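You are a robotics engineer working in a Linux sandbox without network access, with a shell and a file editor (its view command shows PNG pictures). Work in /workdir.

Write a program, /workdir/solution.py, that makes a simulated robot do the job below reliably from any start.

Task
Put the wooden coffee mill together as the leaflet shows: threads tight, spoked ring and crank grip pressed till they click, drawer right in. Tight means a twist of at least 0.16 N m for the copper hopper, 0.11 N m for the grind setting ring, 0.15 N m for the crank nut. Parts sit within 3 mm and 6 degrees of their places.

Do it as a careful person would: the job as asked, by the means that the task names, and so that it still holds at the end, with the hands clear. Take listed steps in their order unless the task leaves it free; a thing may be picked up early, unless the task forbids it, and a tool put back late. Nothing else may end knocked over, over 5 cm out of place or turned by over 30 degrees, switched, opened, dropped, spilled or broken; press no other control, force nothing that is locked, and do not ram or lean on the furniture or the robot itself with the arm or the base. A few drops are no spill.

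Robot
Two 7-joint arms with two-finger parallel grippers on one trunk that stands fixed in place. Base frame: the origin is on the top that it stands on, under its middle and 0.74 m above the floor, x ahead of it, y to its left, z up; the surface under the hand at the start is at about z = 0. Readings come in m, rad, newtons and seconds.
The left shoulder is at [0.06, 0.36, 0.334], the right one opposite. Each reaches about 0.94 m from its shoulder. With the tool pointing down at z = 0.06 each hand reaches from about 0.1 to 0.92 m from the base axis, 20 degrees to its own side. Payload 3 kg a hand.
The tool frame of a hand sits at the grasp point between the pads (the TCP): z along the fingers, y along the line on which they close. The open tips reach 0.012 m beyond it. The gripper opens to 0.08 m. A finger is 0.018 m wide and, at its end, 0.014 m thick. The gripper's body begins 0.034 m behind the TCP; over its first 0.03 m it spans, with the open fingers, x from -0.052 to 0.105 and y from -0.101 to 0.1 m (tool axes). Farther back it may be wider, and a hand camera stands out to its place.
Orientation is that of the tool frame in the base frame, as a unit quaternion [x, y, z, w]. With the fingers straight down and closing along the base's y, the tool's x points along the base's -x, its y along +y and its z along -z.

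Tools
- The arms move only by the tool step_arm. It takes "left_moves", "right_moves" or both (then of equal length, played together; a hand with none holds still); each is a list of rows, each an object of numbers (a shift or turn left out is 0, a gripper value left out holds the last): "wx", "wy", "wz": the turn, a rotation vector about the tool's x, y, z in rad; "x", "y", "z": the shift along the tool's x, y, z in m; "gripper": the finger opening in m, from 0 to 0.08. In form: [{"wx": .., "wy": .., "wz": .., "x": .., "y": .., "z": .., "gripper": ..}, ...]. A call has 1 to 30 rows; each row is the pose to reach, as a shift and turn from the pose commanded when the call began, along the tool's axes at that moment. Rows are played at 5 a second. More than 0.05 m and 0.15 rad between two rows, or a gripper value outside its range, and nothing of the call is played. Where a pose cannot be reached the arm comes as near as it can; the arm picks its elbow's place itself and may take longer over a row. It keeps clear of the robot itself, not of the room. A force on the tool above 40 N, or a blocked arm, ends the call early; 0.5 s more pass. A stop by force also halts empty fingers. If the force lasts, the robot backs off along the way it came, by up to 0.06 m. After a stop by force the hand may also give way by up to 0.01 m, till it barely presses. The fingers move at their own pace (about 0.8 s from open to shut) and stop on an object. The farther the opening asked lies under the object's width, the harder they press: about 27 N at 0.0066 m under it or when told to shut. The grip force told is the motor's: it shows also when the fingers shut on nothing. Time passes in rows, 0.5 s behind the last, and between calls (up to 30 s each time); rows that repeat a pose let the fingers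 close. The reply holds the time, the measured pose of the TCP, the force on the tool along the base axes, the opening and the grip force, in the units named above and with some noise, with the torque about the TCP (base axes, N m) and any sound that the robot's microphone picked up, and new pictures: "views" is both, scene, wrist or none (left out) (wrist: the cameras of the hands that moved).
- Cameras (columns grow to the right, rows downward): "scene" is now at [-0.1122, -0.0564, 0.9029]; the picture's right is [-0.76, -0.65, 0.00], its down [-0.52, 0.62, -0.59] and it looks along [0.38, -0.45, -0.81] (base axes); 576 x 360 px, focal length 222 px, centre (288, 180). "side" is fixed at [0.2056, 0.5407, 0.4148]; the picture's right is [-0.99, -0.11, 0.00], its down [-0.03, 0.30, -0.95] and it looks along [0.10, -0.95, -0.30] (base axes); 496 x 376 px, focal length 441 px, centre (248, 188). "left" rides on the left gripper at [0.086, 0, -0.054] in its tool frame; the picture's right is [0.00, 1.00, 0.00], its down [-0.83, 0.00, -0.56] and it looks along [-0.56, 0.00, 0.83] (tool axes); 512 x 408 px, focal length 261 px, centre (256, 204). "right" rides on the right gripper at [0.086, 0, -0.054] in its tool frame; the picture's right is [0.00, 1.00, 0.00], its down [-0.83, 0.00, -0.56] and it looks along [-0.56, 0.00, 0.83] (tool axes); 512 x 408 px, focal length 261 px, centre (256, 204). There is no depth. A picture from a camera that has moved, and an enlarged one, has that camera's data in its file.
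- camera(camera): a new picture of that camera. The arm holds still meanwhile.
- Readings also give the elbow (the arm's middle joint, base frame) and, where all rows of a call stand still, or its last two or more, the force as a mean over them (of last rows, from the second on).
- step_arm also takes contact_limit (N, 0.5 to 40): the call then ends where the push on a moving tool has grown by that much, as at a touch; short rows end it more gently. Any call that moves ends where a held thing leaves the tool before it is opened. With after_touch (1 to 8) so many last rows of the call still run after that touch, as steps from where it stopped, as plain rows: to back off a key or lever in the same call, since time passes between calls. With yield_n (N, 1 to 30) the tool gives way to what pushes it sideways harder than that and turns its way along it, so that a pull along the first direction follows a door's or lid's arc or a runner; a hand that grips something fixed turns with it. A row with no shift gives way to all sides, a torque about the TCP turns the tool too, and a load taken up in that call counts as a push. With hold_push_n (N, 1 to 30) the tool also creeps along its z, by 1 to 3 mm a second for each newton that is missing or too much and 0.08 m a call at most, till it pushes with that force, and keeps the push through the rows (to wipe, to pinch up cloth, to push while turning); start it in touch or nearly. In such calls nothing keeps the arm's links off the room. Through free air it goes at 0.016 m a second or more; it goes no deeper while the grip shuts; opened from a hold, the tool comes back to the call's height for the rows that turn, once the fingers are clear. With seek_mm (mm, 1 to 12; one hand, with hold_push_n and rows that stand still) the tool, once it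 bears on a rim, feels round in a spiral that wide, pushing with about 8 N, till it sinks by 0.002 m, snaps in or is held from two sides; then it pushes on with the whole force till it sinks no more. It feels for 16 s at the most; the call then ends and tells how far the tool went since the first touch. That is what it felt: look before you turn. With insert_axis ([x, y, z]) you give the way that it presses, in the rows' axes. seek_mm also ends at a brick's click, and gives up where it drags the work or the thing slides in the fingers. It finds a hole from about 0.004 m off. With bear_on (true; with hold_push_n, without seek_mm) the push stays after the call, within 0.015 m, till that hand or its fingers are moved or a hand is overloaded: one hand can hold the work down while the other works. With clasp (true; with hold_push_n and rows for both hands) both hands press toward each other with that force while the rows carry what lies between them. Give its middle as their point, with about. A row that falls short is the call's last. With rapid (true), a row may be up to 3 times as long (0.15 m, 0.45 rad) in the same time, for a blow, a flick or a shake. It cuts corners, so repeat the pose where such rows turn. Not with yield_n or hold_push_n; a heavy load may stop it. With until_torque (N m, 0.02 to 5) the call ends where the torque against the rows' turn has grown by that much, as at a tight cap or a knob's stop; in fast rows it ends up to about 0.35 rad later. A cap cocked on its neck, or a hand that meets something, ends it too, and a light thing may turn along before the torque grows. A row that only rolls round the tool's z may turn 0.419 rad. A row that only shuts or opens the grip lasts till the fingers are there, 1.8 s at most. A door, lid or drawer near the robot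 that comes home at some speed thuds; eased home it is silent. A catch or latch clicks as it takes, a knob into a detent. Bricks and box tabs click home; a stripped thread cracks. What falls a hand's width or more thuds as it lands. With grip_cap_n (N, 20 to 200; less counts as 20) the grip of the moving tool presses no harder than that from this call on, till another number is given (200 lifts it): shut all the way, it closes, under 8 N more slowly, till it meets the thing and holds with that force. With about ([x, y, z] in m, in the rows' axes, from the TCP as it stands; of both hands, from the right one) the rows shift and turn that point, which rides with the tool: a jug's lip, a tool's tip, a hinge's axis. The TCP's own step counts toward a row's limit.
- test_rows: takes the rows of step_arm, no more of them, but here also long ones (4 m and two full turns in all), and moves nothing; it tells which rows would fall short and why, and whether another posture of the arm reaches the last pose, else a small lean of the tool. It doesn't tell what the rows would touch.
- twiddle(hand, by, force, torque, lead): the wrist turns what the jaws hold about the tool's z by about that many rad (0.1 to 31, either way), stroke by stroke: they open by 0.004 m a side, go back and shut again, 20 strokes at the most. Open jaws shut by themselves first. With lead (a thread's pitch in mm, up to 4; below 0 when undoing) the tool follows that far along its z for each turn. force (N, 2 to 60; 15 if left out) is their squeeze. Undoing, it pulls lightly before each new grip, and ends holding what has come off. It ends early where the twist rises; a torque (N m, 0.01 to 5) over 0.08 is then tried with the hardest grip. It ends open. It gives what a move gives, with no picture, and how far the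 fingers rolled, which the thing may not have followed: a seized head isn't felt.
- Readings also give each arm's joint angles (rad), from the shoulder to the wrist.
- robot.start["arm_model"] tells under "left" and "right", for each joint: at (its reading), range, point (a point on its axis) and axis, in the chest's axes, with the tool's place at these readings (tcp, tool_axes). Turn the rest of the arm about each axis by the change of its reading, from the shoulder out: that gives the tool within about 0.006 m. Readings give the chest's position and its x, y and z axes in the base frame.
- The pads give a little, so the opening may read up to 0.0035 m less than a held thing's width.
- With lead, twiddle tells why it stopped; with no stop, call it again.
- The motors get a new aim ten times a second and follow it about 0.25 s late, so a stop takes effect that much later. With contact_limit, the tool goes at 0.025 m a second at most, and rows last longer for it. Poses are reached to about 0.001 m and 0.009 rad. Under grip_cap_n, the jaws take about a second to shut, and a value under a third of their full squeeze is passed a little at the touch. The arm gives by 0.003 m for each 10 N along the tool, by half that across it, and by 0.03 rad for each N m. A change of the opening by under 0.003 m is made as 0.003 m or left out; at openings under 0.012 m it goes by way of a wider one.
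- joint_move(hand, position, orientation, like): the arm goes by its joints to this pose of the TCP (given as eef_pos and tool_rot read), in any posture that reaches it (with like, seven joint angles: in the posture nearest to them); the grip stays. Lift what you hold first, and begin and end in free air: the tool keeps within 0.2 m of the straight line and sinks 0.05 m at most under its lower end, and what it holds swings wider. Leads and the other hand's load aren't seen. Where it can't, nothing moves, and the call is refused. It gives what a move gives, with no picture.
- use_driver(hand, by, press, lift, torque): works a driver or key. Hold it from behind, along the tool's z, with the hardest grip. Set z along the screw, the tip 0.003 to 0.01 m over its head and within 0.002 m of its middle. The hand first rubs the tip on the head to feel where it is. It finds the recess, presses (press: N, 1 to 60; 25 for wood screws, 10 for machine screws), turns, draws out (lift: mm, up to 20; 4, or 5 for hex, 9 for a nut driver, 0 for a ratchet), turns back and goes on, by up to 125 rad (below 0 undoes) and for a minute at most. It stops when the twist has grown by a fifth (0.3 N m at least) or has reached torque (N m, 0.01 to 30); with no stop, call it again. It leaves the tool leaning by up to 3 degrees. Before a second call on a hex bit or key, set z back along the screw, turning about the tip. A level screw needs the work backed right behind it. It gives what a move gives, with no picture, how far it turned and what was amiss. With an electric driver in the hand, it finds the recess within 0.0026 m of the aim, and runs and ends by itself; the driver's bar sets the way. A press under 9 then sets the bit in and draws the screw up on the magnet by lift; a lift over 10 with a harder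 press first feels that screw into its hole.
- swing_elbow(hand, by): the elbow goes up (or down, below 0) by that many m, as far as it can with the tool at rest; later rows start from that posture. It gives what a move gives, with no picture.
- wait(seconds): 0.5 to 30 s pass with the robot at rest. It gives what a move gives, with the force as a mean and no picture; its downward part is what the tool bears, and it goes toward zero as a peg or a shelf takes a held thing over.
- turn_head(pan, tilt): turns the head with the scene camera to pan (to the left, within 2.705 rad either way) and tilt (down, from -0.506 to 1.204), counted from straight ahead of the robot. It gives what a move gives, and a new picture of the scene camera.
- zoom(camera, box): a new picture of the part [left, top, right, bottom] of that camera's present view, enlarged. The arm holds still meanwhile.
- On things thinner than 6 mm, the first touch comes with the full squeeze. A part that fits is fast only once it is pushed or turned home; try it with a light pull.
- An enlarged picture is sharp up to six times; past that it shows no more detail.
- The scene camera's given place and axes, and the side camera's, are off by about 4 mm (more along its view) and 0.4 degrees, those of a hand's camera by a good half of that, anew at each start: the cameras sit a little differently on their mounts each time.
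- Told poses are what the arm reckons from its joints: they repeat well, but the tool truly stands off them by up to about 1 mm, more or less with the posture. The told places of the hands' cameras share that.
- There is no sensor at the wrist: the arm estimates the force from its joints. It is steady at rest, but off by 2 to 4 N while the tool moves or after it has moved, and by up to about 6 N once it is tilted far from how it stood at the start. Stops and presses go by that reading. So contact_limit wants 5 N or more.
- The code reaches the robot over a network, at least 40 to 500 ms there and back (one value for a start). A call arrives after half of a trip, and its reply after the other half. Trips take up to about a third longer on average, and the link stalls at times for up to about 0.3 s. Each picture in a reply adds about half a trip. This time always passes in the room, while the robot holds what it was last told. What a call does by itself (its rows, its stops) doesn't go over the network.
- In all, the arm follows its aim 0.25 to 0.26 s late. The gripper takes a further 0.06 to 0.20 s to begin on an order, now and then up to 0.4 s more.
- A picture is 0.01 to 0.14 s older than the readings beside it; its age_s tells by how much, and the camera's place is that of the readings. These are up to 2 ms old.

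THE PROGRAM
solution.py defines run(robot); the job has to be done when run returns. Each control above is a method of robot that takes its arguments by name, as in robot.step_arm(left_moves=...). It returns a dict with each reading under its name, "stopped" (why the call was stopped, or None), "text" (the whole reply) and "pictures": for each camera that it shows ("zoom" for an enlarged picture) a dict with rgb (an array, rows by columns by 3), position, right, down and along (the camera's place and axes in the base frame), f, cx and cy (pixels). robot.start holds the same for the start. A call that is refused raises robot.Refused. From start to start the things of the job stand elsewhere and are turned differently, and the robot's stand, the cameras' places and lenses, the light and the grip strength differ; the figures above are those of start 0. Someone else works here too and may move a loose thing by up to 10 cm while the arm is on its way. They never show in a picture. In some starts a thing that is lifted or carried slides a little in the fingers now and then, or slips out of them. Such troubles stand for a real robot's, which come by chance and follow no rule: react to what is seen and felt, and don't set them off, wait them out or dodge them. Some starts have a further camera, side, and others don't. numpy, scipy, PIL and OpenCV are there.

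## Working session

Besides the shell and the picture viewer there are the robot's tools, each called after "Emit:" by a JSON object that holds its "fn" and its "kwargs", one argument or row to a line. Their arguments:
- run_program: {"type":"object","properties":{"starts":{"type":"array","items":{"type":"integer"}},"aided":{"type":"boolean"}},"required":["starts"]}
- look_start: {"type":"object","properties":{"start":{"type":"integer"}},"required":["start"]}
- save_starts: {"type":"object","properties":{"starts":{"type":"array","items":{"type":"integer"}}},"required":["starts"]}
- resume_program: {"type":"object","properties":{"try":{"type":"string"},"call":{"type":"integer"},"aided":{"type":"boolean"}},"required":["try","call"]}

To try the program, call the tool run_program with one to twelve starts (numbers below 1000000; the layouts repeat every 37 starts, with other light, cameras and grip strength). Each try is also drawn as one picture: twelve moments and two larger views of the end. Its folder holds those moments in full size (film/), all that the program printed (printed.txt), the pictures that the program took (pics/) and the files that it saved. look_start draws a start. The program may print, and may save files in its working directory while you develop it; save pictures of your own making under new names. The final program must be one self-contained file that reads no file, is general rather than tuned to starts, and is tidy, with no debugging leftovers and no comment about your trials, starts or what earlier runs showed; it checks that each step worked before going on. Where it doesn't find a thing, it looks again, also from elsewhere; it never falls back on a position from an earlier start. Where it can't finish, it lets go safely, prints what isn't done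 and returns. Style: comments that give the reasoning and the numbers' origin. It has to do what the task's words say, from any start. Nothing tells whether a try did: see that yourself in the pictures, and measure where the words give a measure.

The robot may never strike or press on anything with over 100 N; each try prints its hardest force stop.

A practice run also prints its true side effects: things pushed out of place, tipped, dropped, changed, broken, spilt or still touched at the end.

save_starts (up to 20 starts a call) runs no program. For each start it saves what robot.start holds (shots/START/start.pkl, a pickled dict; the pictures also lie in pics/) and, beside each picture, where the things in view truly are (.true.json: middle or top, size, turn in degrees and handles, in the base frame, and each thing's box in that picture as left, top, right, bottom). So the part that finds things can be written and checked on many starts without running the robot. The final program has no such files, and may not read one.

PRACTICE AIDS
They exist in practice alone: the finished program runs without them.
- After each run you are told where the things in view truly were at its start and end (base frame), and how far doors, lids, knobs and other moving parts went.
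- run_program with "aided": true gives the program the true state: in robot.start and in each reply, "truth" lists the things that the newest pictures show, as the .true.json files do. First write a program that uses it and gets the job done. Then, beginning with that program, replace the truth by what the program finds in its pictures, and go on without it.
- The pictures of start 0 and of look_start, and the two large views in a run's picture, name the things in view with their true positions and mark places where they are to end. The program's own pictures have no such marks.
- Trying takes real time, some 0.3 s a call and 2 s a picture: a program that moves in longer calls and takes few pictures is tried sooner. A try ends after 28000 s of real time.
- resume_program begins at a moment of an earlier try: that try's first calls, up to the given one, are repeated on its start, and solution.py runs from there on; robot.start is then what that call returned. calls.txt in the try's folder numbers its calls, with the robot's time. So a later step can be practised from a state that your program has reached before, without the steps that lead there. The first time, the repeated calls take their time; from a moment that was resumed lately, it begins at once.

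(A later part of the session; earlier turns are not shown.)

```bash
cd /workdir; cat dev/src/30_arm.py
```

```text
# --------------------------------------------------------------------------------------
# The arms. The controller knows nothing of the room, and a wall stands beside the right
# arm, so every move is first played through on a model made of balls.
# --------------------------------------------------------------------------------------
# Points on the seven joint axes and the TCP with all joints at zero, from the shoulder:
# robot.start["arm_model"] turned back to zero. Joints 1, 3, 5, 7 turn about z, the rest
# about y; the left arm counts its z joints the other way round.
JOINT_POINTS = np.array([[0, 0, 0], [0, 0, 0], [0, 0, .316], [.0825, 0, .316], [0, 0, .7],
                         [0, 0, .7], [-.088, 0, .807], [-.088, 0, .907]])


def both_sides(balls):
    """The balls (x, y, z, radius, ...) and their mirror images in y."""
    return balls + [(x, -y, *rest) for x, y, *rest in balls if y]


# (x, y, z, radius, joint that carries it), in the same zero posture.
LINK_BALLS = np.array(both_sides([
    (0, .065, 0, .065, 0), (0, 0, .09, .068, 1), (0, 0, .16, .064, 1), (0, 0, .23, .064, 2),
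    (.045, .03, .28, .06, 2), (.0825, .052, .316, .062, 2), (.04, .03, .365, .06, 3),
    (0, 0, .41, .062, 3), (0, 0, .47, .06, 4), (0, .04, .53, .052, 4), (0, .07, .59, .044, 4),
    (0, .075, .645, .044, 4), (0, .072, .7, .058, 4), (0, 0, .7, .058, 5),
    (-.045, .03, .7, .052, 5), (-.088, .02, .675, .054, 5), (-.088, 0, .725, .05, 5)]))
UPPER_ARM, WRIST = LINK_BALLS[:, 4] < 2, LINK_BALLS[:, 4] > 3
# What the controller keeps the hands out of round an arm's base (test_rows tells where): a post
# and a foot, from under the shoulder with y towards the robot's middle. These radii are 8 mm
# less, since a posture is planned with 10 mm to spare.
BASE_BALLS = np.array([(.005, .006, z, .09) for z in np.linspace(.01, .25, 9)] + [(-.069, .021, .075, .112)])
# The gripper in its tool frame, outlined in side views: flange, body, a box on its -x
# side, and the camera on its stalk.
HAND_BALLS = np.array(both_sides(
    [(0, 0, -.135, .048), (0, .065, -.118, .032), (0, .085, -.095, .022)]
    + [(0, y, -.054, .021) for y in np.linspace(0, .084, 8)]
    + [(0, y, -.08, .03) for y in np.linspace(0, .075, 4)]
    + [(-.037, .008, -.056, .019), (-.037, .008, -.074, .019), (.045, 0, -.092, .01),
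       (.063, 0, -.083, .01), (.094, .005, -.067, .021)]))
# A finger, with y counted from its pad's face.
FINGER_BALLS = np.array([(x, .007, z, .0068) for x in (-.0035, .0035) for z in (.0055, -.003)]
                        + [(0, .014, -.014, .01), (0, .017, -.026, .011)])
FINGER_TIP, FINGER_THICKNESS = 0.012, 0.014
OPEN = 0.08

ROW_SHIFT, ROW_TURN, MAX_ROWS = 0.04, 0.13, 30   # a little under what step_arm allows
JOINT_MARGIN = 0.06      # nearer to a limit the controller starts to swing the elbow out
# One arm waits with its hand high in front of its shoulder while the other works.
REST = np.array([0, -0.9, 0, 2.2, 0, 1.3, 0])
TRAVEL_GAP = 0.02        # room kept round arm and load on the way
LOAD_CEILING = 0.33      # no part has to be carried higher to get over the shaft
HAND_CEILING = 0.75      # an empty hand stays under the robot's head, and before its post


class Arm:
    def __init__(self, cell, side):
        self.cell, self.side = cell, side
        model = cell.robot.start["arm_model"][side]
        self.shoulder = np.array(model["point"][0]) + cell.robot.start["chest position"]
        self.sign = np.where(np.arange(7) % 2, 1, np.sign(model["axis"][0][2]))
        self.low, self.high = np.array(model["range"]).T
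        self.base = BASE_BALLS * (1, -np.sign(self.shoulder[1]), 1, 1) + (*self.shoulder[:2], 0, 0)
        self.command = self.tool
        self.load = None          # the Thing in the fingers
        self.in_hand = None       # its pose in the tool frame
        self.hold = None          # how it was taken
        self.grasp = None         # the way by which it was taken
        self.way_in = []          # the first two poses of the straight way that the hand is on
        self.random = np.random.default_rng(0)

    # ---- readings ----
    def reading(self, name):
        return np.array(self.cell.reply[f"{self.side}_{name}"])

    @property
    def joints(self):
        return self.reading("joint angles")

    @property
    def tool(self):
        return pose(self.reading("eef_pos"), Rotation.from_quat(self.reading("tool_rot")).as_matrix())

    @property
    def width(self):
        return float(self.reading("width"))

    @property
    def other(self):
        return next(arm for arm in self.cell.arms if arm is not self)

    # ---- kinematics ----
    def frames(self, joints):
        """Rotations and places of the seven joints and the tool, for an array of postures."""
        angles = np.asarray(joints) * self.sign
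        rot, place = np.eye(3), np.broadcast_to(self.shoulder, angles.shape[:-1] + (3,))
        rots, places = [], []
        for k in range(7):
            rot = rot @ turn(1 if k % 2 else 2, angles[..., k])
            rots.append(rot)
            places.append(place)
            place = place + rot @ (JOINT_POINTS[k + 1] - JOINT_POINTS[k])
        return np.stack(rots + [rot], -3), np.stack(places + [place], -2)

    def tool_at(self, joints):
        rots, places = self.frames(joints)
        return pose(places[7], rots[7])

    def slack(self, joints):
        """How far the joint nearest to a limit is from it."""
        return np.minimum(joints - self.low, self.high - joints).min(-1)

    def postures(self, tool, count=120):
        """All postures that reach a pose, sampled along the last joint (closed form)."""
        q7 = np.linspace(self.low[6], self.high[6], count) * self.sign[6]
        rot6 = tool[:3, :3] @ turn(2, -q7)
        wrist = tool[:3, 3] - self.shoulder - rot6 @ (JOINT_POINTS[7] - JOINT_POINTS[5])
        upper, fore = JOINT_POINTS[3], JOINT_POINTS[5] - JOINT_POINTS[3]
        bend = (norm(wrist) ** 2 - upper @ upper - fore @ fore) / (2 * norm(upper) * norm(fore))
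        q7, rot6, wrist, bend = (a[abs(bend) < 1] for a in (q7, rot6, wrist, bend))
        q4 = np.arccos(bend) + np.arctan2(upper[0], upper[2]) - np.arctan2(fore[0], fore[2])
        # The line from shoulder to wrist, as forearm and wrist see it, gives joints 5 and 6.
        seen4 = turn(1, -q4) @ upper + fore
        seen6 = np.einsum("nji,nj->ni", rot6, wrist)
        ratio = seen4[:, 2] / np.hypot(seen6[:, 0], seen6[:, 2])
        found = []
        for flip6, flip2 in itertools.product((1, -1), repeat=2):
            q6 = flip6 * np.arccos(np.clip(ratio, -1, 1)) - np.arctan2(seen6[:, 0], seen6[:, 2])
            seen5 = np.einsum("nij,nj->ni", turn(1, q6), seen6)
            q5 = np.arctan2(seen4[:, 1], seen4[:, 0]) - np.arctan2(seen5[:, 1], seen5[:, 0])
            rot3 = rot6 @ turn(1, -q6) @ turn(2, -q5) @ turn(1, -q4)
            q1 = np.arctan2(flip2 * rot3[:, 1, 2], flip2 * rot3[:, 0, 2])
            q2 = flip2 * np.arccos(np.clip(rot3[:, 2, 2], -1, 1))
            q3 = np.arctan2(flip2 * rot3[:, 2, 1], -flip2 * rot3[:, 2, 0])
            middle6 = (self.low[5] + self.high[5]) / 2
            joints = np.c_[q1, q2, q3, q4, wrap(q5), wrap(q6 - middle6) + middle6, q7]
            found.append((joints * self.sign)[abs(ratio) < 1])
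        joints = np.vstack(found)
        return joints[self.slack(joints) > JOINT_MARGIN]

    def follow(self, joints, tools):
        """The postures that step_arm goes through: it takes the smallest joint steps.

        Works on several first postures at once. Gives (poses, postures, 7), and for each
        first posture whether the way stays reachable and off the joint limits."""
        joints, way = np.atleast_2d(joints), []
        good = np.ones(len(joints), bool)
        for tool in tools:
            before = joints
            for _ in range(2):
                rots, places = self.frames(joints)
                axes = np.where((np.arange(7) % 2)[:, None], rots[:, :7, :, 1], rots[:, :7, :, 2])
                jacobian = np.concatenate([np.cross(axes, places[:, 7:] - places[:, :7]), axes], 2)
                jacobian *= self.sign[:, None]
                spin = np.cross(rots[:, 7], tool[:3, :3], axisa=1, axisb=0).sum(1) / 2
                error = np.c_[tool[:3, 3] - places[:, 7], spin]
                gram = jacobian.transpose(0, 2, 1) @ jacobian + 1e-5 * np.eye(6)
                joints = joints + (jacobian @ np.linalg.solve(gram, error[..., None]))[..., 0]
            good &= (norm(error) < 0.004) & (abs(joints - before).max(1) < 0.25)
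            good &= self.slack(joints) > JOINT_MARGIN / 2
            way.append(joints)
        return np.array(way), good

    # ---- room ----
    def hand_balls(self, opening, loaded=True):
        fingers = FINGER_BALLS + (0, opening / 2, 0, 0)
        balls = [HAND_BALLS, fingers, fingers * (1, -1, 1, 1)]
        if loaded and self.load is not None:
            own = self.load.model.balls
            balls.append(np.c_[carry(self.in_hand, own[:, :3]), own[:, 3]])
        return np.vstack(balls)

    def balls(self, joints, hand):
        """Centres of the link balls and of the hand's balls for an array of postures."""
        rots, places = self.frames(joints)
        owner = LINK_BALLS[:, 4].astype(int)
        links = places[..., owner, :] + np.einsum("...nij,nj->...ni", rots[..., owner, :, :],
                                                  LINK_BALLS[:, :3] - JOINT_POINTS[owner])
        return links, places[..., 7:, :] + hand[:, :3] @ np.swapaxes(rots[..., 7, :, :], -1, -2)

    def link_gap(self, joints, blocks, other_joints, opening):
        """Room between the links and the obstacles, and between the hand and the robot."""
        hand, bare = self.hand_balls(opening), self.hand_balls(opening, loaded=False)
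        links, tips = self.balls(joints, hand)
        radii = LINK_BALLS[:, 3]
        gap = (blocks.distance(links[..., ~UPPER_ARM, :]) - radii[~UPPER_ARM]).min(-1)
        far_hand, bases = self.other.hand_balls(OPEN), np.vstack([self.base, self.other.base])
        # The controller takes the camera and the wrist for slimmer than these balls are.
        pairs = [(tips, hand[:, 3], links[..., UPPER_ARM, :], radii[UPPER_ARM]),
                 (links[..., WRIST, :], radii[WRIST] - 0.018, links[..., UPPER_ARM, :], radii[UPPER_ARM]),
                 (tips[..., :len(bare), :], bare[:, 3] - 0.013 * (bare[:, 0] > 0.04), bases[:, :3], bases[:, 3]),
                 (np.concatenate([links, tips], -2), np.r_[radii, hand[:, 3]],
                  np.vstack(self.other.balls(other_joints, far_hand)), np.r_[radii, far_hand[:, 3]])]
        for mine, my_radii, theirs, their_radii in pairs:
            square = ((mine ** 2).sum(-1)[..., :, None] + (theirs ** 2).sum(-1)[..., None, :]
                      - 2 * mine @ np.swapaxes(theirs, -1, -2))
            apart = np.sqrt(np.maximum(square, 0)) - my_radii[:, None] - their_radii
            gap = np.minimum(gap, apart.min((-1, -2)))
        return gap

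    def travel_gaps(self, joints, blocks):
        """Room round the links and round the hand, and within the space that a travelling hand keeps to."""
        hand = self.hand_balls(self.width)
        tips = self.balls(joints, hand)[1]
        return np.stack([self.link_gap(joints, blocks, self.other.joints, self.width),
                         (blocks.distance(tips) - hand[:, 3]).min(-1),
                         (tips[..., 2] - hand[:, 3]).min(-1) - self.cell.floor + TRAVEL_GAP,
                         (LOAD_CEILING if self.load else HAND_CEILING) - tips[..., -1, 2] + TRAVEL_GAP,
                         tips[..., -1, 0] + 0.05], -1)

    # ---- straight moves ----
    def play(self, tools, opening=None, **options):
        """Plays poses as step_arm rows; opening is one value or one for each pose."""
        rows = []
        for tool, gap in zip(tools, np.broadcast_to(opening, len(tools))):
            step = inverse(self.command) @ tool
            values = np.r_[step[:3, 3], rotvec_of(step[:3, :3])].round(6)
            rows.append(dict(zip(("x", "y", "z", "wx", "wy", "wz"), values.tolist())))
            if gap is not None:
                rows[-1]["gripper"] = float(np.clip(gap, 0, OPEN))
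        reply = self.cell.call("step_arm", **{f"{self.side}_moves": rows}, **options)
        self.expect(tools[-1], reply["stopped"])
        return reply

    def expect(self, command, stopped=False):
        """Keeps track of the commanded pose, from which rows count.

        Each move lands up to half a millimetre off at random; counting from the reading
        instead would add the last move's error to the next."""
        error = inverse(command) @ self.tool
        self.command = command.copy()
        if stopped or norm(error[:3, 3]) > 4 * MM:
            self.command[:3, 3] = self.tool[:3, 3]
        if norm(rotvec_of(error[:3, :3])) > 0.02:
            self.command[:3, :3] = self.tool[:3, :3]
        if self.load and (self.width < self.hold.least or "left the tool" in self.cell.reply["text"]):
            thing, self.load = self.load, None
            thing.lose(self.tool[:3, 3])
            raise Trouble(f"the {thing} slipped out of the fingers")

    def line(self, tool, step=ROW_SHIFT, opening=None, **options):
        """Goes straight to a pose; tells whether it got there without a stop."""
        tools = between(self.command, tool, step, ROW_TURN)
        return not any(self.play(tools[k:k + MAX_ROWS], opening, **options)["stopped"]
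                       for k in range(0, len(tools), MAX_ROWS))

    def rise(self, height, step=ROW_SHIFT):
        return self.line(shifted(self.command, height * UP), step)

    def short_of(self, tool, distance):
        """The pose that lies so far before a pose, on the straight way that the hand is on."""
        return shifted(tool, distance * unit((self.way_in[0] - self.way_in[1])[:3, 3]))

    def back_off(self):
        """Draws the hand back as far as where its straight way began."""
        if len(self.way_in) == 2:
            left = (self.way_in[0] - self.command)[:3, 3] @ self.short_of(np.eye(4), 1)[:3, 3]
            if left > 2 * MM:
                self.line(self.short_of(self.command, left), 0.015)

    def fingers(self, opening, **options):
        return self.play([self.command], opening, **options)

    def putting(self, point, place):
        """The command that brings a point of the load to a place without turning the tool.

        The tool's turn is a little off, too, but stays as it is while none is asked for."""
        return pose(place - self.tool[:3, :3] @ carry(self.in_hand, point), self.command[:3, :3])

    # ---- travel ----
    def route(self, goal, blocks):
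        """Postures between which straight joint moves keep clear, or None."""
        start = self.joints
        ends = np.array([start, goal])
        end_gaps = self.travel_gaps(ends, blocks) - 0.002

        def free_part(a, b):
            way = np.linspace(a, b, int(abs(b - a).max() / 0.04) + 2)
            # A move may begin or end nearer to things than it should pass them.
            wanted = (end_gaps + 0.03 * norm(way[:, None] - ends)[..., None]).min(1)
            short = self.travel_gaps(way, blocks) < np.minimum(wanted, TRAVEL_GAP)
            blocked = np.flatnonzero(short.any(1))
            return (True, b) if not len(blocked) else (False, way[max(blocked[0] - 3, 0)])

        def raised(joints):
            tool = self.tool_at(joints)
            for height in (0.05, 0.1, 0.16):
                way, good = self.follow(joints, between(tool, shifted(tool, height * UP), 0.02, 1))
                if good[0]:
                    yield [way[-1, 0]]

        def tool_path(way):
            places = self.frames(np.linspace(way[:-1], way[1:], 8))[1][..., 7, :]
            return norm(np.diff(places, axis=0)).sum()

        # Mostly the straight way will do, or one that begins or ends with a lift.
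        simple = [[start] + first + last + [goal]
                  for first, last in itertools.product([[], *raised(start)], [[], *raised(goal)])]
        for way in sorted(simple, key=tool_path):
            if all(free_part(a, b)[0] for a, b in zip(way, way[1:])):
                return way[1:]
        found = list(filter(None, (self.grown_route(start, goal, free_part) for _ in range(3))))
        return min(found, key=tool_path)[1:] if found else None

    def grown_route(self, start, goal, free_part):
        """Grows random trees of free moves from both ends till they meet."""
        trees = [[(start, None)], [(goal, None)]]
        for attempt in range(600):
            spread = 0.3 + attempt / 300
            aim = start + (goal - start) * self.random.random() + self.random.normal(0, spread, 7)
            aim = np.clip(aim, self.low + 0.16, self.high - 0.16)
            tips = {}
            for k in (attempt % 2, 1 - attempt % 2):
                near = min(trees[k], key=lambda node: norm(node[0] - aim))
                met, aim = free_part(near[0], aim)
                tips[k] = (aim, near)
                if norm(aim - near[0]) > 0.1:
                    trees[k].append(tips[k])
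            if met:
                break
        else:
            return None
        halves = [[], []]
        for k, node in tips.items():
            while node:
                halves[k].append(node[0])
                node = node[1]
        way = halves[0][::-1] + halves[1][1:]
        for _ in range(40):      # cut corners
            if len(way) > 2:
                k = self.random.integers(1, len(way) - 1)
                nearer = (way[k - 1] + way[k + 1]) / 2
                nearer = nearer + (way[k] - nearer) * self.random.uniform(0.3, 0.9)
                if free_part(way[k - 1], way[k + 1])[0]:
                    del way[k]
                elif free_part(way[k - 1], nearer)[0] and free_part(nearer, way[k + 1])[0]:
                    way[k] = nearer
        return way

    def joint_line(self, goal):
        """A straight move in the joints, in pieces that joint_move takes as they are."""
        start = self.joints
        places = self.frames(np.linspace(start, goal, 15))[1][:, 7]
        bulge = norm(places - np.linspace(places[0], places[-1], 15)).max()
        if bulge > 0.12 or places[:, 2].min() < min(places[0, 2], places[-1, 2]) - 0.03:
            return self.joint_line((start + goal) / 2) and self.joint_line(goal)
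        tool = self.tool_at(goal)
        try:
            reply = self.cell.call("joint_move", hand=self.side, position=tool[:3, 3].tolist(),
                                   orientation=Rotation.from_matrix(tool[:3, :3]).as_quat().tolist(),
                                   like=goal.tolist())
        except self.cell.robot.Refused:
            if abs(goal - start).max() > 0.3:
                return self.joint_line((start + goal) / 2) and self.joint_line(goal)
            # Over so short a way the elbow stays near its planned place with rows as well.
            return self.line(tool) and norm(self.tool[:3, 3] - tool[:3, 3]) < 4 * MM
        self.expect(tool, reply["stopped"])
        return not reply["stopped"]

    def travel(self, goal):
        """Goes to a posture through free air."""
        way = self.route(goal, self.cell.blocks())
        if way is None:
            raise NoWay(f"no free way for the {self.side} arm")
        self.way_in = []
        for joints in way:
            if not self.joint_line(joints):
                raise Trouble(f"the {self.side} arm was stopped on its way")

    def park(self):
        if abs(self.joints - REST).max() > 0.1:
            self.travel(REST)

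    def strain(self, joints):
        """A cost for postures: near a limit, twisted, or with the elbow hanging out."""
        near_limit = np.maximum(0.3 - np.minimum(joints - self.low, self.high - joints), 0)
        elbow = self.frames(joints)[1][..., 3, 2]
        return (8 * (near_limit ** 2).sum(-1) / 0.3 + 0.25 * abs(joints[..., [0, 2, 4]]).sum(-1)
                + 6 * np.maximum(0.52 - elbow, 0))

    def best_posture(self, tools, opening, blocks, other_joints):
        """The cheapest posture at the first pose from which step_arm can go through the rest.

        Gives (cost, posture), or None."""
        # The last pose is mostly the hardest to reach, so the search runs backwards from it.
        joints = self.postures(tools[-1])
        if len(joints):
            joints = joints[self.link_gap(joints, blocks, other_joints, opening) > TRAVEL_GAP / 2]
        if not len(joints):
            return None
        joints = joints[np.argsort(self.strain(joints))][:60]
        joints = joints[::1 + len(joints) // 16]
        way, good = self.follow(joints, along(tools[::-1], 0.015, 0.1))
        if not good.any():
            return None
        way = way[:, good]
        gap = self.link_gap(way[::-3], blocks, other_joints, opening).min(0)
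        cost = (self.strain(way).max(0) + 0.25 * norm(way[-1] - self.joints)
                + 30 * np.maximum(0.04 - gap, 0))
        cost[gap < TRAVEL_GAP / 2] = np.inf
        best = np.argmin(cost)
        return (cost[best], way[-1, best]) if np.isfinite(cost[best]) else None
```

```bash
cd /workdir; cat runs/051_start84/printed.txt | head -60; sed -n 1,80p runs/051_start84/calls.txt | cut -c1-200; cat dev/src/20_parts.py | sed -n 1,170p
```

```text
Trouble: the mill is not where it was. Trying again.
Trouble: the mill is not where it was. Trying again.
Trouble: the mill is not where it was. Trying again.
Trouble: the mill is not where it was. Trying again.
Trouble: the mill is not where it was. Trying again.
Trouble: the mill is not where it was. Trying again.
Giving up: the mill is not where it was. Not done: drawer, ring burr, burr shaft, copper hopper, spoked ring, bronze bush, grind setting ring, crank spacer, crank, crank nut, crank grip.
1 2.9 s joint_move
2 4.1 s joint_move
3 5.8 s joint_move
4 8.0 s joint_move
5 9.4 s turn_head
6 11.5 s zoom
7 11.9 s zoom
8 12.3 s zoom
9 12.6 s zoom
10 13.0 s zoom
11 13.4 s zoom
12 13.8 s zoom
13 14.1 s zoom
14 14.5 s zoom
15 37.6 s step_arm
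16 38.8 s wait
17 39.1 s zoom
18 39.5 s zoom
19 41.5 s step_arm
20 42.7 s wait
21 43.0 s zoom
22 43.4 s zoom
23 45.6 s joint_move
24 47.0 s joint_move
25 48.2 s wait
26 48.5 s zoom
27 50.9 s joint_move
28 53.5 s joint_move
29 55.9 s joint_move
30 58.3 s joint_move
31 59.5 s wait
32 59.8 s zoom
33 61.6 s zoom
34 65.2 s joint_move
35 68.4 s joint_move
36 71.1 s joint_move
37 73.0 s joint_move
38 74.2 s joint_move
39 75.5 s wait
40 75.8 s zoom
41 77.6 s zoom
42 79.5 s zoom
43 80.2 s zoom
44 81.9 s joint_move
45 84.0 s joint_move
46 85.9 s joint_move
47 88.7 s joint_move
48 90.7 s joint_move
49 92.0 s wait
50 92.2 s zoom
51 94.3 s zoom
52 97.5 s joint_move
53 98.7 s wait
54 99.0 s zoom
55 104.8 s joint_move
56 106.6 s joint_move
57 108.8 s joint_move
58 110.2 s turn_head
59 110.6 s zoom
60 111.0 s zoom
61 111.3 s zoom
62 111.7 s zoom
63 112.1 s zoom
64 112.5 s zoom
65 112.8 s zoom
66 113.2 s zoom
67 113.6 s zoom
68 113.9 s zoom
69 114.3 s zoom
70 114.7 s zoom
71 117.9 s step_arm
72 119.2 s wait
73 119.4 s zoom
74 119.8 s zoom
75 121.0 s step_arm
76 122.3 s wait
77 122.5 s zoom
78 123.0 s zoom
79 125.6 s joint_move
80 126.8 s joint_move


class Model:
    """The shape of a part. Its origin is under its middle as it stands upright."""

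    def __init__(self, name, solids, bulk=None, round_=True):
        self.name, self.solids, self.round = name, solids, round_
        self.skin = np.vstack([carry(solid.frame, solid.skin()) for solid in solids])
        self.low, self.high = self.skin.min(0), self.skin.max(0)
        self.middle, self.size = (self.low + self.high) / 2, norm(self.high - self.low)
        self.radius, self.height = norm(self.skin[:, :2]).max(), self.high[2]
        if round_:
            self.middle[:2] = 0
            self.size = np.hypot(2 * self.radius, self.height)
        # As an obstacle it is a few blocks, as a load a few balls.
        self.bulk = bulk or [round_block(np.eye(4), self.radius, (0, self.height))]
        cells = np.unique(np.round(self.skin / 0.025), axis=0, return_inverse=True)[1].ravel()
        groups = [self.skin[cells == k] for k in range(cells.max() + 1)]
        self.balls = np.array([[*g.mean(0), norm(g - g.mean(0)).max() + MM] for g in groups])

    def resting(self, rot):
        """The pose in which the part, turned like this, has its middle over the origin and touches the table."""
        depth = max(solid.reach(solid.frame[:3, :3].T @ -rot[2]) - rot[2] @ solid.frame[:3, 3]
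                    for solid in self.solids)
        return pose(np.r_[-(rot @ self.middle)[:2], depth], rot)

    def on_side(self):
        """How a round part is turned when it has fallen over: with its middle as low as can be."""
        return min(turn(1, np.arange(70, 110) * DEG), key=lambda rot: carry(self.resting(rot), self.middle)[2])

    def settled(self, frame):
        """The pose that a part comes to once it is let go on the table; a round one may be tipped till then."""
        if not self.round:
            return frame
        rest = self.resting(self.on_side if tilt_of(frame) > 0.5 else np.eye(3))
        return upright(*carry(frame, self.middle)[:2], 0, np.arctan2(frame[1, 2], frame[0, 2])) @ rest


def joined(name, members):
    """One model made of (model, pose) members."""
    solids = []
    for model, frame in members:
        for solid in map(copy.copy, model.solids):
            solid.frame = frame @ solid.frame
            solids.append(solid)
    return Model(name, solids, round_=False)


def box(x, y, z):
    return box_block(np.eye(4), *np.array([x, y, z]) * MM)


def drum(radius, z, x=0):
    return round_block(pose((x * MM, 0, 0)), radius * MM, np.array(z) * MM)


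def tube(inner, outer, low, high, chamfer=0.7):
    c = chamfer
    return [(inner + c, low), (outer - c, low), (outer, low + c), (outer, high - c),
            (outer - c, high), (inner + c, high), (inner, high - c), (inner, low + c)]


def lid(inner, outer, high, chamfer=0.7):
    """The chamfered top of a section, from the outside in."""
    return tube(inner, outer, 0, high, chamfer)[3:7]


def pin(radius, low, high, chamfer=0.7):
    return [(radius, low), (radius, high - chamfer), (radius - chamfer, high), (0, high)]


# All sizes in mm, measured by laying these shapes on enlarged pictures of the parts.
# The mill opens to its -y. The drawer's knob is at its -y, the crank's hub is its origin.
MILL = Model("mill body", [
    Brick((-64.8, 64.8), (-64.8, 64.8), (0, 9.7)), Brick((-52, 52), (-52, 52), (63.5, 70)),
    Brick((-52, -38.2), (-52, 52), (10, 63.5)), Brick((38.2, 52), (-52, 52), (10, 63.5)),
    Brick((-38.2, 38.2), (-52, 52), (48, 63.5)), Brick((-38.2, 38.2), (40, 52), (10, 48)),
    Lathe([(21.4, 70), (25.6, 70)] + lid(21.4, 25.6, 80, 1)),
    Lathe([(0, 70), (4.5, 70), (0, 70.05)])]
    + [Lathe([(0, 70), (3.3, 70), (2.3, 71.4), (0, 72)], pose((x, y, 0)))
       for x, y in itertools.product((-0.0433, 0.0433), repeat=2)],
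    [box((-65, 65), (-65, 65), (0, 10)), box((-52, 52), (-52, 52), (0, 70)), drum(25.6, (0, 80))], False)
DRAWER = Model("drawer", [
    Brick((-37, 37), (-32, 56.5), (0, 4)), Brick((-37, -33.3), (-32, 56.5), (0, 34.7)),
    Brick((33.3, 37), (-32, 56.5), (0, 34.7)), Brick((-37, 37), (52.8, 56.5), (0, 34.7)),
    Brick((-37, 37), (-32, -28.3), (0, 34.7)), Brick((-44, 44), (-37.7, -32), (0, 44)),
    Lathe([(0, 0), (4, 0), (4, 8.2), (9, 11.8), (9, 15.5), (5, 18.9), (0, 19.5)],
          pose((0, -0.0377, 0.019), turn(0, np.pi / 2)))],
    [box((-37, 37), (-32, 57), (0, 35)), box((-44, 44), (-38, -32), (0, 44)),
     box((-9, 9), (-57, -38), (10, 28))], False)
BURR = Model("ring burr", [Lathe(tube(15, 21, 0, 20, 1))])
SHAFT = Model("burr shaft", [
    Lathe([(0, 0), (3.3, 0), (4, 0.7), (4, 14), (13.8, 14), (13.8, 17.7), (6.6, 33.8), (0, 33.8)]),
    Lathe([(0, 33.8), (4, 33.8), (4, 103.5), (0, 103.5)]),
    Lathe([(0, 112.5)] + pin(2.45, 112.5, 125, 0.9))],
    [drum(14, (0, 34)), drum(4, (0, 125))])
SQUARE = Model("shaft's square", [Brick((-2.65, 2.65), (-2.65, 2.65), (103.5, 112.5))], round_=False)
HOLDER = Model("shaft holder", [      # its origin is under the hole for the shaft
    Brick((-30, 100), (-28, 28), (0, 16.2)),
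    Lathe([(0, 16.2)] + pin(3.7, 16.2, 28, 0.3), pose((0.07, 0, 0)))],
    [box((-30, 100), (-28, 28), (0, 16)), drum(4, (0, 28), 70)], False)
HOPPER = Model("copper hopper", [
    Lathe([(26, 0), (29.6, 0)] + lid(26, 29.6, 55) + [(26, 29), (18, 21.5), (18, 20.5), (26, 20.5)])])
SPOKED = Model("spoked ring", [
    Lathe([(22.1, 0), (25.6, 0), (25.6, 5), (28.9, 5), (29.6, 5.7)] + lid(22.1, 29.6, 12)),
    Lathe(tube(7.3, 11.6, 3, 20))], [drum(29.6, (0, 12)), drum(11.6, (0, 20))])
BUSH = Model("bronze bush", [
    Lathe([(4.3, 0), (6.3, 0), (6.9, 0.6), (6.9, 15.2), (9.3, 15.2), (10, 15.9)] + lid(4.3, 10, 23))])
SETTING = Model("grind setting ring", [
    Lathe([(12, 0), (19.9, 0), (19.9, 15.5), (18.9, 16.2), (19.4, 16.8)] + lid(4.4, 19.4, 20)
          + [(4.4, 16), (12, 16)])])
SPACER = Model("crank spacer", [Lathe(tube(4.4, 10, 0, 9))])
CRANK_LENGTH = 0.072
CRANK = Model("crank", [
    Brick((-9, -3.25), (-9, 9), (0, 10)), Brick((3.25, 9), (-9, 9), (0, 10)),
    Brick((-3.25, 3.25), (-9, -3.25), (0, 10)), Brick((-3.25, 3.25), (3.25, 9), (0, 10)),
    Brick((9, 66), (-6.7, 6.7), (1.2, 8.7)),
    Lathe([(0, 0), (9, 0), (9, 10)] + pin(3.5, 10, 23), pose((CRANK_LENGTH, 0, 0)))],
    [box((-9, 81), (-9, 9), (0, 10)), drum(3.5, (0, 23), 72)], False)
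NUT = Model("crank nut", [
    Lathe([(2.5, 0), (6.1, 0), (6.1, 4), (12.2, 4), (12.2, 13.5), (11.5, 14), (8.6, 14), (7.8, 15.6),
           (6.4, 16.9), (4.6, 17.8), (2.4, 18.3), (0, 18.5), (0, 12), (2.5, 12)])])
GRIP = Model("crank grip", [
    Lathe([(3.9, 0), (11.3, 0), (12, 0.7), (12, 14.6), (11.6, 15.2), (14.4, 22.3), (14.3, 26.5), (11.6, 32.8),
           (9, 34.9), (4.5, 36.7), (0, 37.1), (0, 13), (3.9, 13)])])
# The leaflets are A3 sheets that lean back by 30 degrees; the origin is under the lower edge.
SHEET = [(0, -210, 4), (0, 210, 4), (150, 210, 262), (150, -210, 262)]
LEAFLET = Model("leaflet", [Wire(list(zip(SHEET, SHEET[1:] + SHEET[:1])))], round_=False)

# Tints against the table, measured in pictures: hue and its spread in degrees, and least strength.
STEEL, BEECH, WALNUT, COPPER = (-135, 20, 0.075), (22, 20, 0.045), (39, 15, 0.09), (26, 13, 0.13)
GREEN, ROSEWOOD, BRASS = (178, 20, 0.3), (-15, 30, 0.07), (62, 16, 0.1)
GLARE, BLACK = "glare", "black"
# Large parts are looked for first.
MATERIALS = {MILL: (STEEL, WALNUT, BRASS, GLARE), HOLDER: (BEECH,), DRAWER: (BEECH, ROSEWOOD, BRASS),
             SHAFT: (STEEL, GLARE, BLACK), HOPPER: (COPPER, GLARE), SPOKED: (STEEL,), CRANK: (STEEL, GLARE),
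             BURR: (STEEL, GLARE, BLACK), SETTING: (GREEN,), GRIP: (ROSEWOOD, GLARE), NUT: (BRASS, GLARE),
             BUSH: (COPPER, GLARE), SPACER: (STEEL, GLARE)}


class Thing:
    """A part, and where it is believed to be (None: not known)."""

    def __init__(self, model, frame=None):
        self.model, self.frame = model, frame
        self.hint = None        # where to look first when it is lost
        self.upset = False      # whether it may have fallen over
        self.failures = []      # the (arm, hold) pairs that have gone wrong with it

    def lose(self, place, upset=True):
        self.frame, self.hint, self.upset = None, place, upset

    @property
    def middle(self):
        return carry(self.frame, self.model.middle)

    @property
    def blocks(self):
        return [(self.frame @ middle, half, radius) for middle, half, radius in self.model.bulk]

    @property
    def lies(self):
        return tilt_of(self.frame) > 0.5

    def __str__(self):
        return self.model.name
```

```bash
cd /workdir; cat dev/src/40_vision.py dev/src/45_scan.py; cat dev/x10.py
```

```text
# --------------------------------------------------------------------------------------
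# Seeing. There is no depth, so a part is placed by laying its shape's edges on the edges
# in the picture.
# --------------------------------------------------------------------------------------
class Picture:
    def __init__(self, shot, camera, fingers=(), tool=None):
        self.rgb = shot["rgb"]
        self.focal, self.centre = shot["f"], np.array([shot["cx"], shot["cy"]])
        self.camera = camera        # pose: x right, y down, z along the view
        self.fingers = list(fingers)
        self.screens = list(fingers)    # (solid, pose) pairs known to stand in the view
        self.tool = tool
        self.size = np.array(self.rgb.shape[1::-1])
        self.blind = np.zeros(self.rgb.shape[:2], bool)     # where the robot is in the way
        self.blurs, self.slopes = {}, {}

    def tone(self):
        """In logarithms an edge is as strong in shade as in light; the 30 tames dark grain."""
        return np.log(self.rgb + np.float32(30))

    @property
    def eye(self):
        return self.camera[:3, 3]

    def project(self, points):
        local = (points - self.eye) @ self.camera[:3, :3]
        return self.centre + self.focal * local[..., :2] / np.maximum(local[..., 2:], 1e-3)

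    def rays(self, pixels):
        local = np.concatenate([(pixels - self.centre) / self.focal, np.ones(pixels.shape[:-1] + (1,))], -1)
        return unit(local @ self.camera[:3, :3].T)

    def at(self, layer, pixels):
        """The values that a layer of the picture has at these pixels."""
        columns, rows = (pixels[..., k].clip(0, self.size[k] - 1).astype(int) for k in (0, 1))
        return layer.reshape(-1, *layer.shape[2:]).take(rows * self.size[0] + columns, 0)

    def motion(self, points, shifts):
        """How the points' pixels move when the points move by small shifts."""
        return (self.project(points + shifts * 1e-5) - self.project(points)) * 1e5

    def shows(self, pixels, border=2):
        inside = abs(pixels - self.size / 2) < self.size / 2 - border
        return inside[..., 0] & inside[..., 1] & ~self.at(self.blind, pixels)

    def pixel_size(self, point):
        return (point - self.eye) @ self.camera[:3, 2] / self.focal

    def around(self, point, size):
        """The part of the picture that spans size round a point; a small picture is filtered faster."""
        middle, half = np.clip(self.project(point), 0, self.size), size / 2 / abs(self.pixel_size(point))
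        (left, top), (right, bottom) = np.clip([middle - half, middle + half], 0, self.size).astype(int)
        cx, cy = self.centre - (left, top)
        part = Picture(dict(rgb=self.rgb[top:bottom, left:right], f=self.focal, cx=cx, cy=cy), self.camera)
        part.screens, part.blind = self.screens, self.blind[top:bottom, left:right].copy()
        return part

    def blurred(self, sigma):
        sigma = max(0.75, round(sigma * 2) / 2)
        if sigma not in self.blurs:
            self.blurs[sigma] = cv2.GaussianBlur(self.tone, (0, 0), sigma)
        return self.blurs[sigma]

    def slope(self, sigma):
        """Per pixel, the edge strength (0 to 1) times the cosine and sine of twice its direction."""
        sigma = max(0.75, round(sigma * 2) / 2)
        if sigma not in self.slopes:
            gx, gy = (cv2.Sobel(self.blurred(sigma), -1, k, 1 - k) * (sigma + 0.7) / 8 for k in (1, 0))
            pair = np.stack([(gx * gx - gy * gy).sum(2), 2 * (gx * gy).sum(2)], -1)
            power = norm(pair)[..., None]
            self.slopes[sigma] = pair / (power + FAINT_EDGE ** 2)
        return self.slopes[sigma]

    def outline(self, model, frame, screens=()):
        """The visible edge points of a part (in its own frame) and their normals in the picture."""
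        found = []
        for solid in model.solids:
            points, directions, outward = solid.edges(carry(inverse(frame @ solid.frame), self.eye))
            rot = solid.frame[:3, :3].T
            found.append((carry(solid.frame, points), directions @ rot, outward @ rot))
        own, directions, outward = (np.vstack(arrays) for arrays in zip(*found))
        points = carry(frame, own)
        keep = self.shows(self.project(points)) & (points[:, 2] > -0.002)
        solids = [(solid, frame) for solid in model.solids] + list(screens) + self.screens
        keep[keep] = ~hidden(self.eye, carry(frame, own + 0.0003 * outward)[keep], solids)
        heading = unit(self.motion(points[keep], unit(directions[keep]) @ frame[:3, :3].T))
        return own[keep], heading[:, ::-1] * (1, -1)

    def nearest_edges(self, pixels, normals, reach):
        """Along each normal: how far off the best edge lies (px), and its strength (0 to 1)."""
        sigma = reach / 5
        steps = np.linspace(-reach, reach, 21)
        where = (pixels[:, None] + steps[:, None] * normals[:, None] - 0.5).astype(np.float32)
        strip = cv2.remap(self.blurred(sigma), where[..., 0], where[..., 1], cv2.INTER_CUBIC,
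                          borderMode=cv2.BORDER_REPLICATE)
        slope = norm(np.gradient(strip, steps, axis=1)) * (max(sigma, 0.75) + 0.7)
        left, middle, right = slope[:, :-2], slope[:, 1:-1], slope[:, 2:]
        appeal = np.where((middle >= left) & (middle > right), np.sqrt(middle), 0)
        best = (appeal * np.exp(-1.5 * (steps[1:-1] / reach) ** 2)).argmax(1)
        rows = np.arange(len(best))
        left, middle, right, appeal = (a[rows, best] for a in (left, middle, right, appeal))
        vertex = np.clip((right - left) / (2 * (2 * middle - left - right) + 1e-9), -1, 1)
        strength = (appeal > 0) * middle ** 2 / (middle ** 2 + FAINT_EDGE ** 2)
        return steps[best + 1] + vertex * (steps[1] - steps[0]), strength

    def agreement(self, pixels, normals, sigma):
        """How well edges of the right direction run through these pixels (0 to 1 each)."""
        pair = self.at(self.slope(sigma), pixels)
        return np.maximum(pair[..., 0] * (normals[..., 0] ** 2 - normals[..., 1] ** 2)
                          + pair[..., 1] * 2 * normals[..., 0] * normals[..., 1], 0)


FAINT_EDGE = 0.05       # an edge of this slope counts half: well above wood grain and noise
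SIZE_ERROR = 0.12 * MM  # how well the models' radii are known
FEW_POINTS = 12         # with less of an outline in view, a part counts as hidden


def nudged(frame, axes, change):
    """The frame after a small shift and turn (six numbers) along and about the given axes."""
    rot = axes[:3, :3]
    return shifted(swung(frame, axes[:3, 3], rot @ change[3:]), rot @ change[:3])


def adjust(sightings, place, spread, reaches, guess=0.0):
    """Finds the numbers that lay the outlines best on the pictures' edges.

    sightings: (picture, model) pairs. place(numbers): the pose for each of them. spread: how
    far from zero each number is expected (0: it is fixed). reaches: how far an edge is
    looked for in each round. Gives the numbers and the share of the outlines that found an edge."""
    spread = np.asarray(spread, float)
    free, numbers = np.flatnonzero(spread), np.zeros(len(spread)) + guess
    for reach in reaches:
        outlines = [picture.outline(model, frame)
                    for (picture, model), frame in zip(sightings, place(numbers))]
        used = [k for k, (own, _) in enumerate(outlines) if len(own)]
        if not used:
            return numbers, 0.0
        for _ in range(3):
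            frames = place(numbers)
            moved = [place(numbers + 1e-5 * np.eye(len(spread))[k]) for k in free]
            rows, gaps, weights, close = [], [], [], []
            for k in used:
                picture, (own, normals) = sightings[k][0], outlines[k]
                pixels = picture.project(carry(frames[k], own))
                grain = picture.pixel_size(carry(frames[k], own.mean(0)))
                span = max(reach / grain, 2.5)
                gap, strength = picture.nearest_edges(pixels, normals, span)
                rows.append(np.array([((picture.project(carry(other[k], own)) - pixels) * normals).sum(1)
                                      for other in moved]).T * 1e5)
                gaps.append(gap)
                # Neighbouring points share their errors, so one counts as good to a quarter
                # of a millimetre or one pixel only.
                weights.append(strength / (1 + (gap / (0.4 * span)) ** 2) ** 2
                               / max(0.25 * MM / grain, 1) ** 2)
                close.append(strength * (abs(gap) < max(0.35 * MM / grain, 1.2)))
            rows, gaps, weights = np.vstack(rows), np.concatenate(gaps), np.concatenate(weights)
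            normal = rows.T @ (rows * weights[:, None]) + np.diag(spread[free] ** -2)
            numbers[free] += np.linalg.solve(normal, rows.T @ (weights * gaps)
                                             - numbers[free] / spread[free] ** 2)
    return numbers, float(np.concatenate(close).mean())


def best_fit(options):
    """Of (pose, score) pairs, the one with the highest score."""
    return max(options, key=lambda option: option[1], default=(None, 0.0))


def best_shift(picture, model, frame, axes, reach, step):
    """Tries shifts on a grid along the given axes; gives the best pose and its score."""
    ticks = np.arange(-int(reach / step), int(reach / step) + 1) * step
    shifts = np.array(list(itertools.product(ticks, repeat=len(axes)))) @ axes
    own, normals = picture.outline(model, frame)
    if len(own) < FEW_POINTS:
        return frame, 0.0
    every = slice(None, None, 1 + len(own) // 250)
    points = carry(frame, own[every])
    pixels = picture.project(points + shifts[:, None])
    sigma = 0.45 * step / picture.pixel_size(points.mean(0))
    scores = (picture.agreement(pixels, normals[every], sigma) * picture.shows(pixels)).mean(1)
    return shifted(frame, shifts[scores.argmax()]), scores.max()


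def best_turn(picture, model, frame, centre, yaws, reach, step):
    """The same for several turns about the upright through a centre, with shifts on the level."""
    return best_fit(best_shift(picture, model, swung(frame, centre, yaw * UP), np.eye(3)[:2], reach, step)
                    for yaw in yaws)


def fit(picture, model, frame, axes, spread, reach=2 * MM, start=None):
    """Moves a part along and about the axes till it fits the picture.

    frame is where it is expected and spread how sure that is; start is a better first guess.
    Gives the pose, and the share of its outline that lies on edges."""
    # A model a tenth of a millimetre too large looks like a part nearer to the camera. A
    # seventh number, a shift along the line of sight, takes that up and is then dropped.
    own = picture.outline(model, frame if start is None else start)[0]
    if len(own) < FEW_POINTS:
        return frame, 0.0
    sight = carry(frame, own.mean(0)) - picture.eye
    spread = np.r_[spread, SIZE_ERROR / norm(own.std(0))]
    guess = np.zeros(7)
    if start is not None:
        change = inverse(axes) @ start @ inverse(frame) @ axes
        guess[:6] = np.r_[change[:3, 3], rotvec_of(change[:3, :3])]
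    numbers, share = adjust([(picture, model)], lambda n: [shifted(nudged(frame, axes, n[:6]), n[6] * sight)],
                            spread, reach * np.array([1, 0.5, 0.25]), guess)
    return nudged(frame, axes, numbers[:6]), share


class Scan:
    """A picture that is searched for parts whose place is not known.

    Each part makes a patch of its own tint on the table. The shapes are first laid on these
    patches, and the best of them then on the picture's edges."""

    def __init__(self, picture, robot_balls, blocks, area, tape):
        """blocks: what is known to stand in the view. area: the x and y ranges to be searched."""
        self.picture, size = picture, picture.size
        rays = picture.rays(np.stack(np.meshgrid(*(np.arange(2, side, 4) for side in size)), -1))
        blind = np.zeros(rays.shape[:2], bool)
        for towards, radius in zip(robot_balls[:, :3] - picture.eye, robot_balls[:, 3]):
            blind |= rays @ towards > np.sqrt(max(towards @ towards - radius ** 2, 0))
        ground = picture.eye[:2] + rays[..., :2] * picture.eye[2] / np.maximum(-rays[..., 2:], 1e-3)
        table = ((ground > np.min(area, 1)) & (ground < np.max(area, 1))).all(-1) & ~blind
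        blind, self.bare, near_tape = (
            cv2.resize(mask.astype(np.uint8), tuple(size), interpolation=cv2.INTER_NEAREST)
            for mask in (blind, table, abs(ground[..., 1] - tape) < 0.03))
        picture.blind = blind > 0
        self.cover(blocks)
        # Logarithms against the table's colour take out light and colour cast. Shade is warmer
        # by a fixed share of its darkness; with that taken out too, shadows vanish.
        tone = cv2.GaussianBlur(picture.rgb + np.float32(4), (0, 0), 1.2)
        np.log(tone, out=tone)
        tone -= np.median(tone[::3, ::3][(self.bare > 0)[::3, ::3] | ~self.bare[::3, ::3].any()], 0)
        light = tone.mean(2)
        red, yellow = (tone[..., k] - tone[..., k + 1] + share * light for k, share in enumerate((0.08, 0.11)))
        del tone
        # The grain of the wood varies twice as much in yellow as in red.
        self.hue, strength = np.arctan2(yellow / 2, red), np.hypot(yellow / 2, red)
        on_tape = (near_tape > 0) & (yellow > 0) & (abs(red + 0.03 * yellow) < 0.04)
        self.strength = strength * ~on_tape
        # Glare and black show no tint; only the shade right under a thing is as dark.
        self.layers = {GLARE: np.clip((picture.rgb[..., 1] - np.float32(235)) / 12, 0, 1),
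                       BLACK: np.clip((-0.9 - light) / 0.3, 0, 1) * (strength < 0.25)}
        self.foreign = np.maximum(np.clip(self.strength / 0.04 - 1, 0, 1), self.layers[GLARE])

    def on_level(self, pixel, height):
        ray = self.picture.rays(np.asarray(pixel, float))
        return self.picture.eye + ray * (self.picture.eye[2] - height) / max(-ray[2], 0.05)

    def cover(self, blocks):
        """Takes what these blocks hide out of the search."""
        for block in blocks:
            points = block_corners(block, 2 * MM)
            points = points[(points - self.picture.eye) @ self.picture.camera[:3, 2] > 0.02]
            if len(points) > 2:
                cv2.fillConvexPoly(self.bare, cv2.convexHull(self.picture.project(points).astype(np.int32)), 0)

    def patches(self, layer):
        """Where a layer is high over more than 5 mm; gaps of that size are closed."""
        grain = self.picture.pixel_size(self.on_level(self.picture.size / 2, 0))
        disc = cv2.getStructuringElement(cv2.MORPH_ELLIPSE, (int(5 * MM / grain) | 1,) * 2)
        closed = cv2.morphologyEx(self.bare * (layer > 0.5), cv2.MORPH_CLOSE, disc)
        return cv2.morphologyEx(closed, cv2.MORPH_OPEN, disc)

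    def sees(self, points):
        """Which of these points on the table are seen to be empty."""
        pixels = self.picture.project(points)
        return self.picture.shows(pixels, 10) & self.picture.at(self.bare > self.patches(self.foreign), pixels)

    def likeness(self, model):
        """Per pixel, how well it goes with one of the part's materials (0 to 1)."""
        def layer(hue, spread, least):
            return (np.clip(2 - abs(wrap(self.hue / DEG - hue, 360)) / spread, 0, 1)
                    * np.clip(2 * self.strength / least - 1.5, 0, 1))

        return functools.reduce(np.maximum, (self.layers[material] if material in self.layers else layer(*material)
                                             for material in MATERIALS[model]))

    def lay_on(self, model, frame, likeness, reach):
        """Shifts a part till its silhouette is full of its tint and has none of it round about.

        Gives the pose, and how far that is so (0 to 1). What is hidden counts for neither."""
        picture, step = self.picture, model.size / 28
        shifts = int(reach / step)
        ticks = np.arange(-24 - shifts, 25 + shifts) * step
        level = carry(frame, model.middle) + np.stack(np.broadcast_arrays(ticks[:, None], ticks, 0), -1)
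        pixels = picture.project(level)
        seen = picture.at(self.bare, pixels) * picture.shows(pixels) > 0
        like, foreign = picture.at(likeness, pixels), picture.at(self.foreign, pixels)
        beyond = 2 * level[shifts:shifts + 49, shifts:shifts + 49].reshape(-1, 3) - picture.eye
        inside = hidden(picture.eye, beyond, [(solid, frame) for solid in model.solids]).reshape(49, 49)
        filled = ndimage.binary_fill_holes(inside)
        around = ndimage.binary_dilation(filled, iterations=3) & ~filled
        full, spilt = (cv2.matchTemplate(np.float32(layer), np.float32(mask / max(mask.sum(), 1)), cv2.TM_CCORR)
                       for layer, mask in ((np.where(seen, like, 0.4), inside),
                                           (np.where(seen, np.maximum(like, foreign / 2), 0.4), around)))
        best = np.unravel_index((full - spilt).argmax(), full.shape)
        return shifted(frame, np.r_[np.array(best) - shifts, 0] * step), (full - spilt)[best]

    def find(self, model, rots):
        """The best (pose, merit) for a part that rests turned in one of these ways."""
        picture, likeness, guesses = self.picture, self.likeness(model), []
        labels = ndimage.label(self.patches(likeness))[0]
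        for (rows, columns), rot in itertools.product(ndimage.value_indices(labels, ignore_value=0).values(), rots):
            centre, radius = cv2.minEnclosingCircle(np.float32(np.c_[columns, rows]))
            middle = self.on_level(centre, carry(model.resting(rot), model.middle)[2])
            radius *= picture.pixel_size(middle)
            if radius > 0.25 * model.size:
                # The patch may be a piece of the part, or hold its neighbours as well.
                reach = min(abs(radius - 0.45 * model.size), 0.1) + 0.15 * model.size
                yaws = [0] if model.round and abs(rot[2, 2]) > 0.99 else range(0, 90 if model is MILL else 360, 12)
                tries = [self.lay_on(model, upright(*middle[:2], 0, yaw * DEG) @ model.resting(rot), likeness, reach)
                         for yaw in yaws]
                guesses += [(*found, len(yaws) > 1) for found in sorted(tries, key=lambda found: -found[1])[:5]]
        found = []
        for frame, score, turns in sorted(guesses, key=lambda guess: -guess[1])[:8]:
            if score > 0.35:
                yaws = np.arange(-8, 9, 2) * DEG if turns else [0]
                near = picture.around(carry(frame, model.middle), 1.4 * model.size + 0.03)
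                on_edges, _ = best_turn(near, model, frame, carry(frame, model.middle), yaws,
                                        model.size / 15, model.size / 60)
                frame, share = best_fit(fit(near, model, start, pose(carry(start, model.middle)),
                                            [3 * MM, 3 * MM, 0, 0, 0, 0.1 * turns], max(model.size / 50, MM))
                                        for start in (on_edges, frame))
                # The crank's flat sides mirror the table, so its tint counts less. In doubt, a part stands upright.
                weight, tint = 0.3 if model is CRANK else 0.5, self.lay_on(model, frame, likeness, 0)[1]
                found.append((frame, share + weight * (tint - share) + 0.025 * (frame[2, 2] - 1)))
        return best_fit(found)
# unaided whole job with logging
def brief(t): return '%s %s y%.0f t%.0f'%(t.model.name.split()[-1][:6],(t.middle[:2]*1e3).round(0),yaw_of(t.frame)/DEG,tilt_of(t.frame)/DEG)
def quiet(f):
    def g(*a,**k):
        q=getattr(DEV,'quiet',0); DEV.quiet=1; DEV.shares=[]
        try: return f(*a,**k)
        finally: DEV.quiet=q
    return g
_fi=quiet(Finder.find_in)
def find_in(s,scan,thing,viewer):
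    f,m=_fi(s,scan,thing,viewer); DEV.found.append('%s %.2f'%(thing.model.name.split()[-1][:5],m)+(' t%.0f'%(tilt_of(f)/DEG) if f is not None and tilt_of(f)>.3 else '')); DEV.items+=[(thing.model,f)]*bool(f is not None and m>.5); return f,m
Finder.find_in=find_in
_si=Finder.search_in
def search_in(s,P,viewer=None,*a):
    DEV.found=[]; DEV.items=[]; t=time.time(); sc=_si(s,P,viewer,*a); overlay(P,DEV.items,'scan')
    say('scan fit%03d'%DEV.pic,viewer and viewer.side,' '.join(DEV.found),'| missing',[str(t) for t in s.missing()],'%.0fs'%(time.time()-t)); return sc
Finder.search_in=search_in
_sv=Finder.survey
def survey(s):
    _sv(s); say('SURVEY tape %.3f head error'%s.cell.tape,s.cell.head_error*1e3,'; '.join(brief(t) for t in s.cell.standing()))
Finder.survey=survey
_sq=Job.see_square
def see_square(s):
    _sq(s); say('square %.1f'%(s.square/DEG))
Job.see_square=see_square
_sg=Job.see_guide
def see_guide(s,a,seat):
    f=_sg(s,a,seat); (f!=seat).any() and say('  guide',(f-seat)[:3,3]*1e3,'turn %.0f'%(wrap(yaw_of(f)-yaw_of(seat))/DEG)); return f
Job.see_guide=see_guide
_gap=Job.see_gap
def see_gap(s,t,*a):
    g=_gap(s,t,*a); say('GAP',t,'%.1f'%(g*1e3)); return g
Job.see_gap=see_gap
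_lo=Job.lower_on
def lower_on(s,t):
    a=_lo(s,t); say('  landed',t,(inverse(s.cell.mill.frame)@a.tool@a.in_hand)[:3,3]*1e3); return a
Job.lower_on=lower_on
_ps=Job.persist
def persist(s,step,*a):
    if step!=s.close_catches or s.cell.open_catches: say('=====',step.__name__,*a,'t %.0f'%s.cell.reply['t'],'real %.0f'%(time.time()-DEV.t0))
    return _ps(s,step,*a)
_c2=Cell.call
def call2(s,name,**k):
    if time.time()-DEV.t0>LIMIT: raise RuntimeError('dev time limit')
    return _c2(s,name,**k)
Cell.call=call2; LIMIT=4300
Job.persist=persist
_fh=Job.free_hands
def free_hands(s):
    s.cell.call('camera',camera='scene')
    for a in s.cell.arms:
        if abs(a.joints-REST).max()>.1: s.cell.call('camera',camera=a.side)
    _fh(s)
Job.free_hands=free_hands
def run(robot):
    DEV.verbose=False
    try: Job(Cell(robot)).run()
    except Exception: traceback.print_exc(file=__import__('sys').stdout,limit=-3)
    say('END real %.0f'%(time.time()-DEV.t0),'cpu %.0f'%time.process_time(),'MB',__import__('resource').getrusage(0).ru_maxrss//1024); print('\n'*2400)
```

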